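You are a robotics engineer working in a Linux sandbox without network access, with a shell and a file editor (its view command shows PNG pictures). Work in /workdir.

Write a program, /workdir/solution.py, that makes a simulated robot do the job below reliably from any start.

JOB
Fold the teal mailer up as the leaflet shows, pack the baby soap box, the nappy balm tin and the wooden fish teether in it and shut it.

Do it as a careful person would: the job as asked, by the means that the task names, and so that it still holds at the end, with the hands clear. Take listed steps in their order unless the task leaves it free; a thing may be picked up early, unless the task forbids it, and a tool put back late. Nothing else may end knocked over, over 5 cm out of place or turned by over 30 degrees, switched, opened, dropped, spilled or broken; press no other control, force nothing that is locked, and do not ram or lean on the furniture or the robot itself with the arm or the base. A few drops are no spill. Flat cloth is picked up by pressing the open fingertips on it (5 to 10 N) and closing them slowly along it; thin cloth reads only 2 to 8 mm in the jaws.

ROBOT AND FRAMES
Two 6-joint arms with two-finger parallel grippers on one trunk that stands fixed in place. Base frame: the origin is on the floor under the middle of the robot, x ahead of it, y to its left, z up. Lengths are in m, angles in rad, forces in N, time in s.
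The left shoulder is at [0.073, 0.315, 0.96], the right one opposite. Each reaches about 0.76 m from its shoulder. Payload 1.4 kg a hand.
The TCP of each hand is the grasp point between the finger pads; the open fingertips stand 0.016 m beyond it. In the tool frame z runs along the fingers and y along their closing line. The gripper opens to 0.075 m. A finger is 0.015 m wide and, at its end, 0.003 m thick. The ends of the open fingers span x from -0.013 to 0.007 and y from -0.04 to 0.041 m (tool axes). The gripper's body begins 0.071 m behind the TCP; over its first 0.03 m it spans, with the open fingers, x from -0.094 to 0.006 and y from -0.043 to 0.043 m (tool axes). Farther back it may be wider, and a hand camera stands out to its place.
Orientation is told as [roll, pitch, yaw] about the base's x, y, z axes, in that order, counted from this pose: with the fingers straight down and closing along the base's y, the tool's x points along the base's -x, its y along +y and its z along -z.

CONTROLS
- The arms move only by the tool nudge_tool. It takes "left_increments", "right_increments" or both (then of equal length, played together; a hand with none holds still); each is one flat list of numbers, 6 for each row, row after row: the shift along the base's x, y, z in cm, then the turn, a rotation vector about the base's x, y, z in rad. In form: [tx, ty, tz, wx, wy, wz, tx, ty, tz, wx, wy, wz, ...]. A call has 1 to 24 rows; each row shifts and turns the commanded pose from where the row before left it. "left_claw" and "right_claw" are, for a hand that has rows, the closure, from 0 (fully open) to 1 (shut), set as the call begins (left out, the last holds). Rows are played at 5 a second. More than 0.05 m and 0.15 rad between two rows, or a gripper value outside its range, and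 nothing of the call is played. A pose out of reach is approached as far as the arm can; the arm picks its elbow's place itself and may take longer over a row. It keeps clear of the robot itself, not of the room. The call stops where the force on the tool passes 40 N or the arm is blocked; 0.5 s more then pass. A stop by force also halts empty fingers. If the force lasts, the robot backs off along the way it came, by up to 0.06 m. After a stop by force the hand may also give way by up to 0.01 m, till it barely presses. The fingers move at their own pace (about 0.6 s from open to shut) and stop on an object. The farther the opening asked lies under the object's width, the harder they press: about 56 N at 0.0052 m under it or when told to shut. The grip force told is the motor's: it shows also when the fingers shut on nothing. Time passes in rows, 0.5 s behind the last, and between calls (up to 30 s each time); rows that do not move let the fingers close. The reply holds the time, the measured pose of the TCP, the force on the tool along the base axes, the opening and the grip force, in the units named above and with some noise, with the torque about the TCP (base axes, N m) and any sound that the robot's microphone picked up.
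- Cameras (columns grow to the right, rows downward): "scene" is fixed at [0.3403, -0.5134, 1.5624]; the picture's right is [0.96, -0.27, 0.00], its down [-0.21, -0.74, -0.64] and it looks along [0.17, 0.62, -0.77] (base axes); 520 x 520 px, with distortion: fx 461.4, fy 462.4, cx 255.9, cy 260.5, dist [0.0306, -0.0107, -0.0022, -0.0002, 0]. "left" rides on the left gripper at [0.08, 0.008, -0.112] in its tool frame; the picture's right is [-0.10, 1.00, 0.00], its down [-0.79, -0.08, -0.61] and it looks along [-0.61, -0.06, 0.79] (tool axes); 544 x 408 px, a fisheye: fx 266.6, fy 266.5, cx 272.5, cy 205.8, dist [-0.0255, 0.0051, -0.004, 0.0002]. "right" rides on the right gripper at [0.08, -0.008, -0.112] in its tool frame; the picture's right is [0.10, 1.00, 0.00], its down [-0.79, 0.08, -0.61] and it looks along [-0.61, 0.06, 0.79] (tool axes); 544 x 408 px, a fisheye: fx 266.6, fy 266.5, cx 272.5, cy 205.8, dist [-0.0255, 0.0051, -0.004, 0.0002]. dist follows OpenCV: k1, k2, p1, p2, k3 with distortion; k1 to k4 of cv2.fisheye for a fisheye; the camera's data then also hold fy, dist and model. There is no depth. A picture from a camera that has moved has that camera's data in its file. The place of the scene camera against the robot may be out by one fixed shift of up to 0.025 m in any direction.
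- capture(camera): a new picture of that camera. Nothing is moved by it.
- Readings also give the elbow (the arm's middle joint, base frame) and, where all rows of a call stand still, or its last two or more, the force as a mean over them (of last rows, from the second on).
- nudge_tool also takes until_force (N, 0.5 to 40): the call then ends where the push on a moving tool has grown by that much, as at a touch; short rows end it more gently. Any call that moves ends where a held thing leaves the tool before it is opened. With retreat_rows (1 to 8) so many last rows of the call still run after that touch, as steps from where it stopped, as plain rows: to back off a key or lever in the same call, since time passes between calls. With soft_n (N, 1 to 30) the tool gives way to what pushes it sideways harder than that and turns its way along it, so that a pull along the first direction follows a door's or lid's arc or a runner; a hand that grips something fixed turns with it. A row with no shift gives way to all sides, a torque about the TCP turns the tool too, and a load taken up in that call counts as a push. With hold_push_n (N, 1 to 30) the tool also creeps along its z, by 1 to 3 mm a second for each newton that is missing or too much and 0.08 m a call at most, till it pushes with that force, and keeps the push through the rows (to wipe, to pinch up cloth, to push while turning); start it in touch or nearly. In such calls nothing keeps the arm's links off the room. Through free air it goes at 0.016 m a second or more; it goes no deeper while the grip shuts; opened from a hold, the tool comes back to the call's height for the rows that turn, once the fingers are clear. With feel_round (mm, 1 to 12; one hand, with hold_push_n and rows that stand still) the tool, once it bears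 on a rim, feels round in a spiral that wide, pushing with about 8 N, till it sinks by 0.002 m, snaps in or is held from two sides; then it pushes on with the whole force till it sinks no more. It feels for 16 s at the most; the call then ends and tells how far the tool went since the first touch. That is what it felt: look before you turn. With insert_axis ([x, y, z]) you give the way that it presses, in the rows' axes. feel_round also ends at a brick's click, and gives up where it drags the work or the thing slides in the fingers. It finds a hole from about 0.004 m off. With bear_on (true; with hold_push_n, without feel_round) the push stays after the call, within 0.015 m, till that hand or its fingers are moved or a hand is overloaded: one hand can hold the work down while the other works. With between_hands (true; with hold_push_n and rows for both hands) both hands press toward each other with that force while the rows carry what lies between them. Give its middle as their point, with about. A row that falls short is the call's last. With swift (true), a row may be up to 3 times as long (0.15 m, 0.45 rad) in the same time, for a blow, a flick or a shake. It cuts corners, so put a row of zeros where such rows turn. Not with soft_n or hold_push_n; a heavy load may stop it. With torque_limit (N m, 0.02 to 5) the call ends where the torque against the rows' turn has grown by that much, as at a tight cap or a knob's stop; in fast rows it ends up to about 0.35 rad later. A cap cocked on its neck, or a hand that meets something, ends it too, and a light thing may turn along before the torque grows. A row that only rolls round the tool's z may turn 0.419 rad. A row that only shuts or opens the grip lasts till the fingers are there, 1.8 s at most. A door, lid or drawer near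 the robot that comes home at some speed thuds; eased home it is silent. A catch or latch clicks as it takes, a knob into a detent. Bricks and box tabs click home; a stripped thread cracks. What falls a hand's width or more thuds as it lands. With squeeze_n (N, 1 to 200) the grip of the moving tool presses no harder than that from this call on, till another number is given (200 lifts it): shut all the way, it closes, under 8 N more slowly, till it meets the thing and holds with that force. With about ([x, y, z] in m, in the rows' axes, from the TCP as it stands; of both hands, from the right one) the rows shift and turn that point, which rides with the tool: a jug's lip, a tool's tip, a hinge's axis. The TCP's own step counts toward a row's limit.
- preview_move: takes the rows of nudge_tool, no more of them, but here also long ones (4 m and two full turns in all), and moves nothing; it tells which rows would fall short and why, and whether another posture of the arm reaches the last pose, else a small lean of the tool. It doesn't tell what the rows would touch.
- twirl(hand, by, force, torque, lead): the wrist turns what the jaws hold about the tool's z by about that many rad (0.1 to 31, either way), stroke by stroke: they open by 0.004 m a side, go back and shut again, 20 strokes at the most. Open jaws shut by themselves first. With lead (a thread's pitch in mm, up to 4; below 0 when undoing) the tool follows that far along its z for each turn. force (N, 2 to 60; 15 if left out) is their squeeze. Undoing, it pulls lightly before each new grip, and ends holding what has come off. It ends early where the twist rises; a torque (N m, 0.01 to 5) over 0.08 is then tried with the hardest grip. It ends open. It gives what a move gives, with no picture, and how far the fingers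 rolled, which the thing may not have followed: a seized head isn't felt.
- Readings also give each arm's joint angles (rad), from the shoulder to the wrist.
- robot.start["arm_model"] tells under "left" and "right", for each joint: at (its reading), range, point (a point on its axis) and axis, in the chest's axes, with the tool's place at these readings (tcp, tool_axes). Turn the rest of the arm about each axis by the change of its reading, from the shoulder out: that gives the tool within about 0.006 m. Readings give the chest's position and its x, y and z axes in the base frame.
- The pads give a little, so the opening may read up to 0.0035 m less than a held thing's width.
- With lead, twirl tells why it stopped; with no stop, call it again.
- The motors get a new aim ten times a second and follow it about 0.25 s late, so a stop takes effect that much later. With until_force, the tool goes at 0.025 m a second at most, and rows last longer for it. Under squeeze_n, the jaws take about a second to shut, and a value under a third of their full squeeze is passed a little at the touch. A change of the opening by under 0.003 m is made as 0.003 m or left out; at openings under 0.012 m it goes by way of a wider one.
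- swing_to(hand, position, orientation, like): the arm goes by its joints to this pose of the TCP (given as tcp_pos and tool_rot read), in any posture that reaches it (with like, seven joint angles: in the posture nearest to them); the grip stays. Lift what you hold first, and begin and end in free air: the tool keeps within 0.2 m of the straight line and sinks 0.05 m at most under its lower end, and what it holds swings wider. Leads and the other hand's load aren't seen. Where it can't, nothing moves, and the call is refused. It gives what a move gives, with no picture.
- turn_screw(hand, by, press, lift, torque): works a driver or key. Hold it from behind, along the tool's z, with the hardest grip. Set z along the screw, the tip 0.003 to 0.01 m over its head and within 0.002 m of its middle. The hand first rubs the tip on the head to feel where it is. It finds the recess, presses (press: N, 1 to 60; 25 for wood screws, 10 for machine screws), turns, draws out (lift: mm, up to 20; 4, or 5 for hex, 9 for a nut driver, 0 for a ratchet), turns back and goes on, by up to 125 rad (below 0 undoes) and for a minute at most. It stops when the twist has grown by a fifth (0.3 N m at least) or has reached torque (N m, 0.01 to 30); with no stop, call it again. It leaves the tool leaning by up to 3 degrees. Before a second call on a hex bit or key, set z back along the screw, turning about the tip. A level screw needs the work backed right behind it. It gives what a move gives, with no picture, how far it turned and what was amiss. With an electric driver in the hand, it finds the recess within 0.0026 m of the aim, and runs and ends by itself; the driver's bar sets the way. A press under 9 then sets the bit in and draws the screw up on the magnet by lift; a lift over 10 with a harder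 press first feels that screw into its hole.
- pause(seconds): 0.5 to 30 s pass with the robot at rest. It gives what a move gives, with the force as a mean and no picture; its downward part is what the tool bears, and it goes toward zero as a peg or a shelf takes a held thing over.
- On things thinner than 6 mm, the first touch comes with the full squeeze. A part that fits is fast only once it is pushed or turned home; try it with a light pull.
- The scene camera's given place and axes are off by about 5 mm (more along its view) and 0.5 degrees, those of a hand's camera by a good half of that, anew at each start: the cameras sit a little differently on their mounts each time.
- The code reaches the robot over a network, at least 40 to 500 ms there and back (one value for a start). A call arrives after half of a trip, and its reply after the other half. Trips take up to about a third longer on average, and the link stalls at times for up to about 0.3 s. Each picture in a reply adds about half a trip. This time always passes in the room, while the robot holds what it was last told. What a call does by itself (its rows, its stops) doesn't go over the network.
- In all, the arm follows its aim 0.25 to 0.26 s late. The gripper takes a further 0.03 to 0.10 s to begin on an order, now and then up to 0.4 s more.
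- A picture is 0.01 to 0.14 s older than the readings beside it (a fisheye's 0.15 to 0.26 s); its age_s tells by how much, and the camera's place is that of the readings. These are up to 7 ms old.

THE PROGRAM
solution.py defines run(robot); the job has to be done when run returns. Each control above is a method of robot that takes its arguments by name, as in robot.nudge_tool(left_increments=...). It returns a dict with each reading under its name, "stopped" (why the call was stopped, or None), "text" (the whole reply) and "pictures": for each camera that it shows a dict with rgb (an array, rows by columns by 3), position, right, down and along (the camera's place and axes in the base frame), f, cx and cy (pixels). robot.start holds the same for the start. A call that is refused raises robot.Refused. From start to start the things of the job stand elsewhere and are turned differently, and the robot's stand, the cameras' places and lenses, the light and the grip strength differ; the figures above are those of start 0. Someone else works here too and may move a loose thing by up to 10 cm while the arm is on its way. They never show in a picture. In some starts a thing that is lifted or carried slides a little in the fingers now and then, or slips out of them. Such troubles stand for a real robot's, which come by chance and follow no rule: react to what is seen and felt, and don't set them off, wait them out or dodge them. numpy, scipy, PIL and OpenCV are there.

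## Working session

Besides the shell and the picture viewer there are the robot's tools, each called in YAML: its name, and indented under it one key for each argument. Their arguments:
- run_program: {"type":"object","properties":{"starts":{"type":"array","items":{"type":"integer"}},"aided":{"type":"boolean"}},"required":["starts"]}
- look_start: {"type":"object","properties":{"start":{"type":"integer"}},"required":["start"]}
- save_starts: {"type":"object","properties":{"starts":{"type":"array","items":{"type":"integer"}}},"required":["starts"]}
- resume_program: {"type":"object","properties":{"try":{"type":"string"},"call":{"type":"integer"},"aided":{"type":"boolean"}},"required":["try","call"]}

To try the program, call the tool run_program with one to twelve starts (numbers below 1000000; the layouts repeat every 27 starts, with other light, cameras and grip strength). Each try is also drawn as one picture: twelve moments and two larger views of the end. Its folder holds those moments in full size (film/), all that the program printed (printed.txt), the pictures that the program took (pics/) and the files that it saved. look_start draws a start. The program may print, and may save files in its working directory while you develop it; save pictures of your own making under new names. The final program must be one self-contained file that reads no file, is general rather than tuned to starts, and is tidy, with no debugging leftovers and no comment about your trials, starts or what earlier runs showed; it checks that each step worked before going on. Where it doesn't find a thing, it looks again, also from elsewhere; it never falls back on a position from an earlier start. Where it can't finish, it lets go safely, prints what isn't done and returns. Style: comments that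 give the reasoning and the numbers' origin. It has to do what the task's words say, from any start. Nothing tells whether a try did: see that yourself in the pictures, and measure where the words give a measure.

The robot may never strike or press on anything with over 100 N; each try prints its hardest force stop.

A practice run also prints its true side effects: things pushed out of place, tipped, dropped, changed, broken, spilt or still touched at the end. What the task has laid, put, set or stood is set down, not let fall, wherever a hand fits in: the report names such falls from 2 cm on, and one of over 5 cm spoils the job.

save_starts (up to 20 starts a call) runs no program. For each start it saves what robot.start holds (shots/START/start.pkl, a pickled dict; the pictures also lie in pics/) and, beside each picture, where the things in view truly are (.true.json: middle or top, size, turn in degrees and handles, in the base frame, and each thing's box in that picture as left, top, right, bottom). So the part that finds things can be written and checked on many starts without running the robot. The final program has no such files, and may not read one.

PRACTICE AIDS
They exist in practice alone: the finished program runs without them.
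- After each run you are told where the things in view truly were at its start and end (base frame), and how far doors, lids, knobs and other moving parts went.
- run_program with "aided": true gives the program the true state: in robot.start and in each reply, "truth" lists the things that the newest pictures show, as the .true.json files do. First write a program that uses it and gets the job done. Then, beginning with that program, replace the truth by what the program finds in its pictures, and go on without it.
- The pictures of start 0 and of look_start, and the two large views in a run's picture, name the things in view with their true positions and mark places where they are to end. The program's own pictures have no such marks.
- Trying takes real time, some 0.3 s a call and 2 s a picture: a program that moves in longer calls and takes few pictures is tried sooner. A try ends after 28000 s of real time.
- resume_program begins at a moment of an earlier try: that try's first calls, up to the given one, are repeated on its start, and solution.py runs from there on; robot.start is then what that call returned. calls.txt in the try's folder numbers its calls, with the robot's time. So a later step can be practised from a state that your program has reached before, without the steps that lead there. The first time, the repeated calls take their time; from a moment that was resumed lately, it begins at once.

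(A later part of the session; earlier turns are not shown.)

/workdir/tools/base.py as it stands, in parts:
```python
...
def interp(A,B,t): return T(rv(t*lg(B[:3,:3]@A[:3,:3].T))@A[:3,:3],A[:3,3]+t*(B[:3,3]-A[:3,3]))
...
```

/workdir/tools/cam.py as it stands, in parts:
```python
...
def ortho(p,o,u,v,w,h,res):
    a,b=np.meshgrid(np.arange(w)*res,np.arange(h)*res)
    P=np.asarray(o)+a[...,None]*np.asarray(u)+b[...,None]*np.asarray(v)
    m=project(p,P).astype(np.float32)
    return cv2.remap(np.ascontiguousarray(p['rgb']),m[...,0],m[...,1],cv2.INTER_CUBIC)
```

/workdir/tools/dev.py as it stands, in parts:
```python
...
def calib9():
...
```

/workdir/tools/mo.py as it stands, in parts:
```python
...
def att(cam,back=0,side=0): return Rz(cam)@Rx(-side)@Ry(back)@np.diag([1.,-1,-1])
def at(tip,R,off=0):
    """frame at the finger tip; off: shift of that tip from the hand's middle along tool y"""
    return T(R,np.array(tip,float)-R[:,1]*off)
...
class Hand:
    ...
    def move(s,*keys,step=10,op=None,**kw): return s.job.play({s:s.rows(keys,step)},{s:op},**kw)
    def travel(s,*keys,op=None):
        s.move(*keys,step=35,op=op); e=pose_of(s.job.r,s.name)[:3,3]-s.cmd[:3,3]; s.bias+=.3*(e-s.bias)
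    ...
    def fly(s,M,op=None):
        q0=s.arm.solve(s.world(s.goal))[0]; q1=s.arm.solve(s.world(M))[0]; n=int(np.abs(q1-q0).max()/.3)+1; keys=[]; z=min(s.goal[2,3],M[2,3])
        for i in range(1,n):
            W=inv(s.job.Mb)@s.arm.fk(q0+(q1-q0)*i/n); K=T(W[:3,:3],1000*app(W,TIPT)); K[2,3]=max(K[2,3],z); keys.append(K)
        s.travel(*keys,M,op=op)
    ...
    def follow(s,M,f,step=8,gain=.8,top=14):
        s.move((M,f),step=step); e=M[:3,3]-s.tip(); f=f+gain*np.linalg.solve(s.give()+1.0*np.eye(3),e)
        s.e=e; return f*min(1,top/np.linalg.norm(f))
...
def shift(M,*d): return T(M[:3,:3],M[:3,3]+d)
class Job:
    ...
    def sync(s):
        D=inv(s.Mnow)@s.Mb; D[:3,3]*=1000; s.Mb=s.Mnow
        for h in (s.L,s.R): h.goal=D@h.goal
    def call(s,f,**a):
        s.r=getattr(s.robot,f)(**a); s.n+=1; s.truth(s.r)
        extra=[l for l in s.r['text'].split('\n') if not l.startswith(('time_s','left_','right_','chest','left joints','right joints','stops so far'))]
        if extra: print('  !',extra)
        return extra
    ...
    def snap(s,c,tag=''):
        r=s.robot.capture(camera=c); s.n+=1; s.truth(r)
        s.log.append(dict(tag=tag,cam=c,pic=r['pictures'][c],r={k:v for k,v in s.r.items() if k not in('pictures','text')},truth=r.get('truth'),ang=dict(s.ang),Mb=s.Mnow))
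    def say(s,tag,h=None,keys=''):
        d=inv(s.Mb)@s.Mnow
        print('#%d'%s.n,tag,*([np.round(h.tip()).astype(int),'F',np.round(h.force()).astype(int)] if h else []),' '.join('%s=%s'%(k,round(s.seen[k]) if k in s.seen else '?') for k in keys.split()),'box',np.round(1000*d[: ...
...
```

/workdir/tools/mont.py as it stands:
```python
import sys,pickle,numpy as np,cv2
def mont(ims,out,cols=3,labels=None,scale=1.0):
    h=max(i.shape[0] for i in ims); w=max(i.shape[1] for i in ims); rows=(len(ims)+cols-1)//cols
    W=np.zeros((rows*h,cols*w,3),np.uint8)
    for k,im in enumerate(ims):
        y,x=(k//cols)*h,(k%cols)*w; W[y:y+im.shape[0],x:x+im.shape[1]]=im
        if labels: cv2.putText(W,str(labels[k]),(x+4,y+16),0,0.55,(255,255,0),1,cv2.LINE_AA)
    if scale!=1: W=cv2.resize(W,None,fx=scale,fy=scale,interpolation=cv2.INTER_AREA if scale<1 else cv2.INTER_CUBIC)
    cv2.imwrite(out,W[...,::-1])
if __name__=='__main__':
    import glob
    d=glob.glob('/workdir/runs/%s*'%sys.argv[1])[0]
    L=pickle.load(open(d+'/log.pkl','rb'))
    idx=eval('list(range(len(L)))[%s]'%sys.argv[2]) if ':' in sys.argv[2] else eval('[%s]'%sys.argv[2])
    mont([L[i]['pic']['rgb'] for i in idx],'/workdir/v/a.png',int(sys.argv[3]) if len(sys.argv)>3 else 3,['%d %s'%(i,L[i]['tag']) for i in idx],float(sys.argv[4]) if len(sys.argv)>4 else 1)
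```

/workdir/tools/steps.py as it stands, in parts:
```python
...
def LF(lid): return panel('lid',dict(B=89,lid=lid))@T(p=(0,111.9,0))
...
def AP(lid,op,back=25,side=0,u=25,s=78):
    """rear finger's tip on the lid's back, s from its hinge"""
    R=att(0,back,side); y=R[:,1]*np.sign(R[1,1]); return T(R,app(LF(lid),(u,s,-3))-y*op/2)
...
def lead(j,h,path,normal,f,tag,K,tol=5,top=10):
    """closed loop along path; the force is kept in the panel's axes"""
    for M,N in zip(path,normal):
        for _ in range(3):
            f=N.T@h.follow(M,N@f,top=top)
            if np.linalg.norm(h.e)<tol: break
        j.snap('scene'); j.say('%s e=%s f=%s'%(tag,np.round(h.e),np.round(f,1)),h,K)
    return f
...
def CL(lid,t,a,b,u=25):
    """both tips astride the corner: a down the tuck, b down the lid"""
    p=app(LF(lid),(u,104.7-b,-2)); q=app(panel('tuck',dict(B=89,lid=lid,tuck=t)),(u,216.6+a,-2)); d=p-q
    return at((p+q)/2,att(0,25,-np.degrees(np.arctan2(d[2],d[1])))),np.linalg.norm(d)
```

View /workdir/v/a.png

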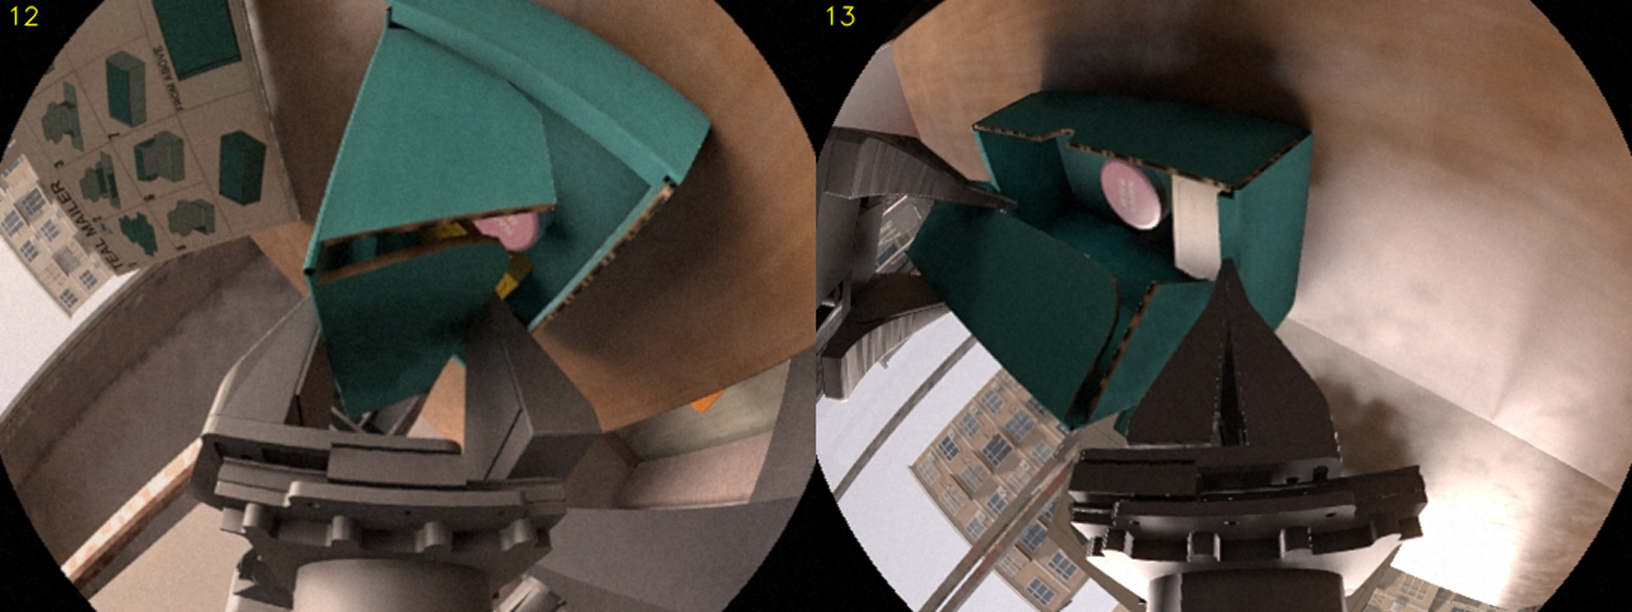

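```bash
cd /workdir; cat >> tools/steps.py <<'E'
def LQ(lid,s=92,u=25): return at(app(LF(lid),(u,s,-3)),att(0,25,np.interp(lid,[0,40,80],[8,8,0])))
E
cat > solution.py <<'E'
import sys; sys.path.insert(0,'/workdir/tools')
from steps import *
@guarded
def run(j,L,R):
    j.snap('scene'); j.sync(); K='lid wL wR tuck'
    def see(tag,h=R): j.snap('scene'); j.say(tag,h,K)
    lid,t=j.ang['lid'],j.ang['tuck']
    R.travel(shift(R.goal,0,0,25),op=0); R.fly(shift(LQ(lid-9),0,0,35)); R.move(LQ(lid-9)); see('on')
    P=(5,20,35,50,65,80)
    lead(j,R,[LQ(l) for l in P],[LF(l)[:3,:3] for l in P],np.array([0,0,2.]),'c',K,top=8); j.snap('right')
    R.move(LQ(60),LQ(40),LQ(20),shift(LQ(20),0,0,40)); see('off'); j.sync(); lid=j.ang['lid']
    R.move(shift(AP(lid,75,side=-3),0,5,45),op=75); R.move(AP(lid,75,side=-3,s=84)); see('on')
    P=(40,50); f=lead(j,R,[AP(l,75,s=84) for l in P],[LF(l)[:3,:3] for l in P],np.array([0,0,1.5]),'c',K,top=8); f=LF(50)[:3,:3]@f
    for l,t,a,b in ((50,75,42,22),(50,90,38,24),(51,105,35,26),(53,120,33,28),(58,120,33,28),(63,119,32,28),(67,118,30,28)):
        M,op=CL(l,t,a,b); R.move((M,f),op=op,step=6); see('%d %d op%d'%(l,t,op)); print(np.round(M[:3,3]))
    j.snap('right'); j.snap('left')
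E
```

```text
(no output)
```

resume_program:
  try: "080_start9"
  call: 417
  aided: true

```text
start 9: the program ran to its end; ended at 607 s after 45 calls; force stops 0; side effects: gift mailer lid is still touched; gift mailer flap is still touched; gift mailer left roll is still touched; wooden fish teether was let fall 4 cm into its place; picture: runs/083_start9/film.png
truly, at the start (base frame, m): teal mailer middle [0.333, 0.003, 0.741], turned -91.0 degrees; baby soap box middle [0.469, 0.451, 0.749], turned 64.0 degrees; teal mailer inside top [0.337, 0.003, 0.743], turned -91.0 degrees; nappy balm tin middle [0.491, 0.267, 0.749], turned -99.0 degrees; wooden fish teether middle [0.286, -0.413, 0.749], turned 152.0 degrees; teal mailer right outer wall middle [0.33, -0.13, 0.741], turned to -0.0 degrees (shut 90.0, open 0.0); teal mailer right wall top middle [0.329, -0.162, 0.741], turned to 0.0 degrees (shut 90.0, open 0.0); teal mailer right front ear middle [0.249, -0.119, 0.741], turned to -0.0 degrees (shut 90.0, open 0.0); teal mailer right back ear middle [0.412, -0.123, 0.741], turned to 0.0 degrees (shut 90.0, open 0.0); teal mailer right inner wall middle [0.329, -0.194, 0.741], turned to 0.0 degrees (shut 90.0, open 0.0); teal mailer front wall middle [0.25, 0.005, 0.741], turned to 0.0 degrees (shut 90.0, open 0.0); teal mailer back wall middle [0.416, 0.001, 0.741], turned to -0.0 degrees (shut 90.0, open 0.0); teal mailer left wall top middle [0.337, 0.167, 0.741], turned to 0.0 degrees (shut 90.0, open 0.0); teal mailer left outer wall middle [0.336, 0.135, 0.741], turned to -0.0 degrees (shut 90.0, open 0.0); teal mailer left front ear middle [0.254, 0.128, 0.741], turned to -0.0 degrees (shut 90.0, open 0.0); teal mailer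 left inner wall middle [0.338, 0.199, 0.741], turned to 0.0 degrees (shut 90.0, open 0.0)
truly, at the end (base frame, m): teal mailer middle [0.376, -0.017, 0.741], turned -87.0 degrees; baby soap box middle [0.382, 0.042, 0.752], turned -3.0 degrees; nappy balm tin middle [0.376, -0.016, 0.752], turned -6.0 degrees; wooden fish teether middle [0.4, -0.217, 0.749], turned 140.0 degrees; teal mailer left wall top middle [0.371, 0.082, 0.8], turned to 86.2 degrees (shut 90.0, open 0.0); teal mailer left lid wing middle [0.368, 0.075, 0.798], turned to 89.1 degrees (shut 90.0, open 0.0); teal mailer tuck flap middle [0.329, -0.02, 0.811], turned to 102.5 degrees (shut 90.0, open 0.0); teal mailer left outer wall middle [0.37, 0.086, 0.771], turned to 90.0 degrees (shut 90.0, open 0.0); teal mailer left inner wall middle [0.371, 0.079, 0.771], turned to 93.1 degrees (shut 90.0, open 0.0); teal mailer lid middle [0.382, -0.017, 0.818], turned to 69.8 degrees (shut 90.0, open 0.0); teal mailer front wall middle [0.323, -0.02, 0.77], turned to 90.3 degrees (shut 90.0, open 0.0); teal mailer right lid wing middle [0.379, -0.11, 0.798], turned to 88.4 degrees (shut 90.0, open 0.0); teal mailer right wall top middle [0.382, -0.117, 0.799], turned to 92.2 degrees (shut 90.0, open 0.0); teal mailer right front ear middle [0.352, -0.119, 0.769], turned to 89.5 degrees (shut 90.0, open 0.0); teal mailer right inner wall middle [0.382, -0.113, 0.771], turned to 87.1 degrees (shut 90.0, open 0.0); teal mailer right outer wall middle [0.382, -0.121, 0.771], turned to 89.5 degrees (shut 90.0, open 0.0)
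truly, parts that move: teal mailer right outer wall turns from 90 (shut) to 0 (open) degrees: -0 at the start, -0 to 89.5 on the way, 89.5 at the end; teal mailer right wall top turns from 90 (shut) to 0 (open) degrees: 0 at the start, 0 to 92.5 on the way, 92.2 at the end; teal mailer right front ear turns from 90 (shut) to 0 (open) degrees: -0 at the start, -0 to 89.5 on the way, 89.5 at the end; teal mailer right back ear turns from 90 (shut) to 0 (open) degrees: 0 at the start, 0 to 0 on the way, 0 at the end; teal mailer right inner wall turns from 90 (shut) to 0 (open) degrees: 0 at the start, 0 to 87.1 on the way, 87.1 at the end; teal mailer front wall turns from 90 (shut) to 0 (open) degrees: 0 at the start, 0 to 91.1 on the way, 90.3 at the end; teal mailer back wall turns from 90 (shut) to 0 (open) degrees: -0 at the start, -0 to 91.3 on the way, 89.5 at the end; teal mailer left wall top turns from 90 (shut) to 0 (open) degrees: 0 at the start, 0 to 86.2 on the way, 86.2 at the end
state 561.8_0.3443_0.0879_0.8184_0.3470_-0.0820_0.9436.pkl 0.0004 562.0
#5 on [ 26  88 142] F [-1  5  1] lid=-10 wL=89 wR=85 tuck=67 box [0 0] 0
#8 c e=[-2.  2.  0.] f=[-0.6  0.5  1.1] [ 27  50 151] F [-1  5  2] lid=1 wL=89 wR=85 tuck=67 box [ 1 -3] -2
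#10 c e=[ 0. -1.  1.] f=[-0.5  1.   1. ] [ 25  28 146] F [-1  5  1] lid=14 wL=89 wR=85 tuck=67 box [ 1 -3] -2
#12 c e=[ 1. -2. -0.] f=[-0.3  1.2  1.1] [ 24   8 137] F [-1  5  1] lid=29 wL=89 wR=85 tuck=67 box [ 1 -4] -2
#14 c e=[ 2. -2. -1.] f=[0.  1.1 1.6] [ 23 -10 123] F [-2  5  2] lid=44 wL=89 wR=88 tuck=67 box [ 2 -4] -2
#16 c e=[ 3.  1. -0.] f=[0.5 1.  1.5] [ 22 -27 103] F [-2  4  2] lid=61 wL=89 wR=88 tuck=67 box [ 1 -4] -2
#18 c e=[3. 1. 0.] f=[1.1 0.9 1.1] [ 22 -36  80] F [-2  4  2] lid=78 wL=89 wR=89 tuck=67 box [ 1 -4] -2
#21 off [ 26  25 185] F [ 1 -2 -2] lid=42 wL=89 wR=87 tuck=67 box [ 2 -4] -2
#24 on [ 25 -37 124] F [0 0 1] lid=42 wL=89 wR=87 tuck=67 box [0 0] 0
#27 c e=[-0.  3.  0.] f=[-0.  -0.4  0. ] [ 25 -36 126] F [ 2 -2  0] lid=42 wL=89 wR=87 tuck=67 box [0 0] 0
#29 c e=[ 0. -1.  1.] f=[ 0.1  0.1 -0.2] [ 25 -43 116] F [-1  3  0] lid=47 wL=89 wR=88 tuck=67 box [0 0] 0
#31 50 75 op54 [ 26 -37 109] F [-2  1  0] lid=50 wL=89 wR=88 tuck=73 box [0 0] 0
[ 25. -33. 111.]
#33 50 90 op47 [ 27 -34 105] F [-1  1  1] lid=53 wL=89 wR=88 tuck=82 box [0 0] 0
[ 25. -28. 107.]
#35 51 105 op40 [ 27 -32  98] F [-1  0  1] lid=58 wL=89 wR=88 tuck=92 box [0 0] 0
[ 25. -23. 104.]
#37 53 120 op34 [ 27 -29  95] F [-2 -1  1] lid=62 wL=89 wR=88 tuck=100 box [0 3] 1
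[ 25. -19. 100.]
#39 58 120 op34 [ 25 -26  94] F [ 1 -2  6] lid=63 wL=? wR=88 tuck=103 box [-1  4] 2
[ 25. -22.  93.]
#41 63 119 op34 [ 25 -29  86] F [ 0 -2  4] lid=67 wL=? wR=88 tuck=103 box [-1  4] 2
[ 25. -25.  87.]
#43 67 118 op33 [ 25 -30  82] F [ 1 -2  4] lid=70 wL=? wR=88 tuck=102 box [-1  4] 2
[ 25. -27.  82.]
calls 45 {'F': 90, 'B': 90, 'lid': 70, 'tuck': 102, 'eFR': 90, 'eBR': 90, 'oR': 90, 'tR': 92, 'iR': 87, 'wR': 88, 'eFL': 90, 'eBL': 90, 'oL': 90, 'tL': 86, 'iL': 93, 'wL': 89}
```

```bash
cd /workdir; cat > solution.py <<'E'
import sys; sys.path.insert(0,'/workdir/tools')
from steps import *
@guarded
def run(j,L,R):
    j.snap('scene'); j.sync(); K='lid wL wR tuck'
    def see(tag,h=R): j.snap('scene'); j.say(tag,h,K)
    lid=j.ang['lid']
    M,op=CL(lid,67,42,30); print(op); R.move(shift(M,0,0,45),op=75); R.move(shift(M,0,-4,0)); see('on'); f=np.zeros(3)
    for l,t,a,b in ((42,75,40,30),(42,90,38,30),(43,108,37,30),(45,125,36,30),(52,125,36,30),(59,123,35,30),(66,118,32,30)):
        M,op=CL(l,t,a,b); R.move((M,f),op=op,step=6)
        for _ in range(3):
            f=R.follow(M,f,top=5)
            if np.linalg.norm(R.e)<4: break
        see('%d %d op%d e=%s f=%s'%(l,t,op,np.round(R.e),np.round(f,1)))
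    j.snap('right'); j.snap('left')
    R.move(AP(69,50,side=-15,s=75),op=50,step=6); see('open'); R.move(AP(72,70,side=0,s=75),op=70,step=6); see('open')
    for l in (80,90): R.move(AP(l,70,s=78),step=6); see('down')
    R.move((R.goal,(0,0,-10))); see('press'); R.move(shift(R.goal,0,0,60)); see('off'); L.move(shift(L.goal,-10,0,60)); j.call('pause',seconds=5); see('end'); j.snap('right')
E
```

```text
(no output)
```

resume_program:
  try: "083_start9"
  call: 438
  aided: true

```text
start 9: the program ran to its end; ended at 636 s after 49 calls; force stops 0; side effects: wooden fish teether was let fall 4 cm into its place; picture: runs/084_start9/film.png
truly, at the start (base frame, m): teal mailer middle [0.333, 0.003, 0.741], turned -91.0 degrees; baby soap box middle [0.469, 0.451, 0.749], turned 64.0 degrees; teal mailer inside top [0.337, 0.003, 0.743], turned -91.0 degrees; nappy balm tin middle [0.491, 0.267, 0.749], turned -99.0 degrees; wooden fish teether middle [0.286, -0.413, 0.749], turned 152.0 degrees; teal mailer right outer wall middle [0.33, -0.13, 0.741], turned to -0.0 degrees (shut 90.0, open 0.0); teal mailer right wall top middle [0.329, -0.162, 0.741], turned to 0.0 degrees (shut 90.0, open 0.0); teal mailer right front ear middle [0.249, -0.119, 0.741], turned to -0.0 degrees (shut 90.0, open 0.0); teal mailer right back ear middle [0.412, -0.123, 0.741], turned to 0.0 degrees (shut 90.0, open 0.0); teal mailer right inner wall middle [0.329, -0.194, 0.741], turned to 0.0 degrees (shut 90.0, open 0.0); teal mailer front wall middle [0.25, 0.005, 0.741], turned to 0.0 degrees (shut 90.0, open 0.0); teal mailer back wall middle [0.416, 0.001, 0.741], turned to -0.0 degrees (shut 90.0, open 0.0); teal mailer left wall top middle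 [0.337, 0.167, 0.741], turned to 0.0 degrees (shut 90.0, open 0.0); teal mailer left outer wall middle [0.336, 0.135, 0.741], turned to -0.0 degrees (shut 90.0, open 0.0); teal mailer left front ear middle [0.254, 0.128, 0.741], turned to -0.0 degrees (shut 90.0, open 0.0); teal mailer left inner wall middle [0.338, 0.199, 0.741], turned to 0.0 degrees (shut 90.0, open 0.0)
truly, at the end (base frame, m): teal mailer middle [0.381, -0.015, 0.741], turned -84.0 degrees; baby soap box middle [0.384, 0.045, 0.752], turned 0.0 degrees; nappy balm tin middle [0.381, -0.014, 0.752], turned -3.0 degrees; wooden fish teether middle [0.4, -0.217, 0.749], turned 140.0 degrees; teal mailer left wall top middle [0.37, 0.084, 0.8], turned to 86.2 degrees (shut 90.0, open 0.0); teal mailer left lid wing middle [0.371, 0.077, 0.777], turned to 89.0 degrees (shut 90.0, open 0.0); teal mailer left outer wall middle [0.37, 0.088, 0.771], turned to 89.5 degrees (shut 90.0, open 0.0); teal mailer left inner wall middle [0.371, 0.081, 0.771], turned to 93.1 degrees (shut 90.0, open 0.0); teal mailer lid middle [0.381, -0.015, 0.799], turned to 89.6 degrees (shut 90.0, open 0.0); teal mailer tuck flap middle [0.33, -0.021, 0.772], turned to 90.0 degrees (shut 90.0, open 0.0); teal mailer front wall middle [0.327, -0.021, 0.77], turned to 89.1 degrees (shut 90.0, open 0.0); teal mailer right wall top middle [0.391, -0.115, 0.799], turned to 92.3 degrees (shut 90.0, open 0.0); teal mailer right front ear middle [0.361, -0.118, 0.77], turned to 89.5 degrees (shut 90.0, open 0.0); teal mailer right lid wing middle [0.39, -0.107, 0.777], turned to 88.9 degrees (shut 90.0, open 0.0); teal mailer right inner wall middle [0.391, -0.111, 0.771], turned to 87.0 degrees (shut 90.0, open 0.0); teal mailer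 right outer wall middle [0.392, -0.118, 0.771], turned to 89.5 degrees (shut 90.0, open 0.0)
truly, parts that move: teal mailer right outer wall turns from 90 (shut) to 0 (open) degrees: -0 at the start, -0 to 89.5 on the way, 89.5 at the end; teal mailer right wall top turns from 90 (shut) to 0 (open) degrees: 0 at the start, 0 to 92.5 on the way, 92.3 at the end; teal mailer right front ear turns from 90 (shut) to 0 (open) degrees: -0 at the start, -0 to 89.5 on the way, 89.5 at the end; teal mailer right back ear turns from 90 (shut) to 0 (open) degrees: 0 at the start, 0 to 0 on the way, 0 at the end; teal mailer right inner wall turns from 90 (shut) to 0 (open) degrees: 0 at the start, 0 to 87 on the way, 87 at the end; teal mailer front wall turns from 90 (shut) to 0 (open) degrees: 0 at the start, 0 to 89.6 on the way, 89.1 at the end; teal mailer back wall turns from 90 (shut) to 0 (open) degrees: -0 at the start, -0 to 91.3 on the way, 91.3 at the end; teal mailer left wall top turns from 90 (shut) to 0 (open) degrees: 0 at the start, 0 to 86.2 on the way, 86.2 at the end
state 586.9_0.3440_0.0876_0.8183_0.4035_-0.0430_0.9451.pkl 0.0009 587.1
62.59889769444313
#4 on [ 26 -28 123] F [1 1 1] lid=42 wL=89 wR=87 tuck=67 box [0 0] 0
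#9 42 75 op58 e=[-1.  2.  1.] f=[-0.1  1.5  0.8] [ 26 -24 119] F [ 0 -1  0] lid=43 wL=89 wR=88 tuck=71 box [1 0] 0
#12 42 90 op51 e=[-1.  2.  0.] f=[-0.2  1.8  0.6] [ 26 -20 116] F [-1  1  1] lid=45 wL=89 wR=88 tuck=85 box [1 0] 0
#17 43 108 op42 e=[-2.  1. -0.] f=[-1.4  3.3 -0.4] [ 27 -15 111] F [0 0 2] lid=48 wL=89 wR=88 tuck=102 box [0 1] 1
#20 45 125 op34 e=[ 1. -0. -1.] f=[-1.4  3.5 -0.9] [ 24 -11 108] F [-1  0  1] lid=52 wL=89 wR=88 tuck=108 box [-3  9] 5
#24 52 125 op34 e=[ 1. -1. -3.] f=[-1.5  3.8 -2.9] [ 24 -15 102] F [ 1 -1  4] lid=56 wL=89 wR=88 tuck=108 box [-3  9] 5
#28 59 123 op34 e=[ 1.  0. -2.] f=[-1.2  3.4 -3.5] [ 24 -21  92] F [ 2 -2  2] lid=61 wL=89 wR=88 tuck=106 box [-3  9] 5
#31 66 118 op35 e=[ 1. -1. -2.] f=[-1.1  3.2 -3.7] [ 24 -25  84] F [ 0 -1  4] lid=68 wL=89 wR=88 tuck=102 box [-3  9] 5
#35 open [ 25 -34  87] F [ 2 -2  3] lid=68 wL=89 wR=88 tuck=102 box [-3  9] 5
#37 open [ 24 -42  89] F [ 1 -1  2] lid=68 wL=89 wR=88 tuck=102 box [-3  9] 5
#39 down [ 24 -48  79] F [1 2 2] lid=74 wL=89 wR=88 tuck=101 box [-3  9] 5
#41 down [ 23 -51  67] F [0 3 2] lid=84 wL=89 wR=89 tuck=95 box [-3  9] 5
#43 press [ 28 -58  60] F [-1  2  3] lid=90 wL=89 wR=89 tuck=90 box [-3  9] 5
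#45 off [ 27 -59 121] F [ 0 -1 -2] lid=90 wL=89 wR=89 tuck=90 box [-3  9] 5
#48 end [ 27 -58 122] F [ 0  0 -1] lid=90 wL=89 wR=89 tuck=90 box [-3  9] 5
calls 49 {'F': 89, 'B': 91, 'lid': 90, 'tuck': 90, 'eFR': 90, 'eBR': 90, 'oR': 90, 'tR': 92, 'iR': 87, 'wR': 89, 'eFL': 90, 'eBL': 90, 'oL': 90, 'tL': 86, 'iL': 93, 'wL': 89}
```

```bash
cd /workdir; cp solution.py v/close_ok.py; cd tools; python3 - <<'E'
from dev import *
from mont import mont
S=[pickle.load(open('../shots/%d/start.pkl'%i,'rb')) for i in range(27)]
ims=[]
for s in S:
    p=s['pictures']['scene']; ims.append(ortho(p,(.95,.75,.745),(0,-1,0),(-1,0,0),375,210,.004))
mont(ims,'../v/a.png',5,list(range(27)))
c=calib9()
for h in c: print(h,*[np.round(c[h][k:k+6],4) for k in (0,6,12,18)],sep='\n  ')
print([ (np.round(s['left_tcp_pos'],2).tolist(),np.round(s['right_tcp_pos'],2).tolist()) for s in S[:8]])
print(S[0]['pictures']['left'].keys())
E
ls ../shots/0 ../shots/0/pics
```

```text
right
  [-0.0002  0.0022 -0.0013  0.0001 -0.001  -0.0011]
  [ 0.0016  0.0135 -0.0507  0.044   0.0242 -0.0526]
  [-0.      0.0025  0.0019  0.011  -0.0023 -0.    ]
  [-0.0151 -0.0204  0.0072  0.005   0.0039 -0.0017]
left
  [-0.0012  0.0003  0.0009 -0.0019 -0.0014  0.    ]
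  [ 0.      0.0112 -0.0681  0.0435  0.0224 -0.0588]
  [ 0.      0.0022  0.0061  0.0026 -0.0011 -0.    ]
  [-0.0161 -0.0116  0.0089 -0.0015  0.0008 -0.0022]
[([0.26, 0.59, 0.95], [0.27, -0.03, 0.95]), ([0.34, 0.21, 0.95], [0.26, -0.08, 1.02]), ([0.36, 0.21, 0.95], [0.36, -0.16, 0.95]), ([0.33, 0.21, 0.97], [0.31, -0.13, 0.98]), ([0.3, 0.56, 0.95], [0.31, -0.12, 0.95]), ([0.31, 0.25, 0.98], [0.27, -0.06, 1.0]), ([0.31, 0.13, 0.95], [0.32, -0.11, 0.99]), ([0.28, 0.28, 1.02], [0.27, 0.02, 0.95])]
dict_keys(['position', 'right', 'down', 'along', 'f', 'cx', 'cy', 'fy', 'dist', 'model', 'age_s', 'rgb'])
../shots/0:
pics
start.pkl

../shots/0/pics:
000_left.json
000_left.png
000_left.true.json
000_right.json
000_right.png
000_right.true.json
000_scene.json
000_scene.png
000_scene.true.json
```

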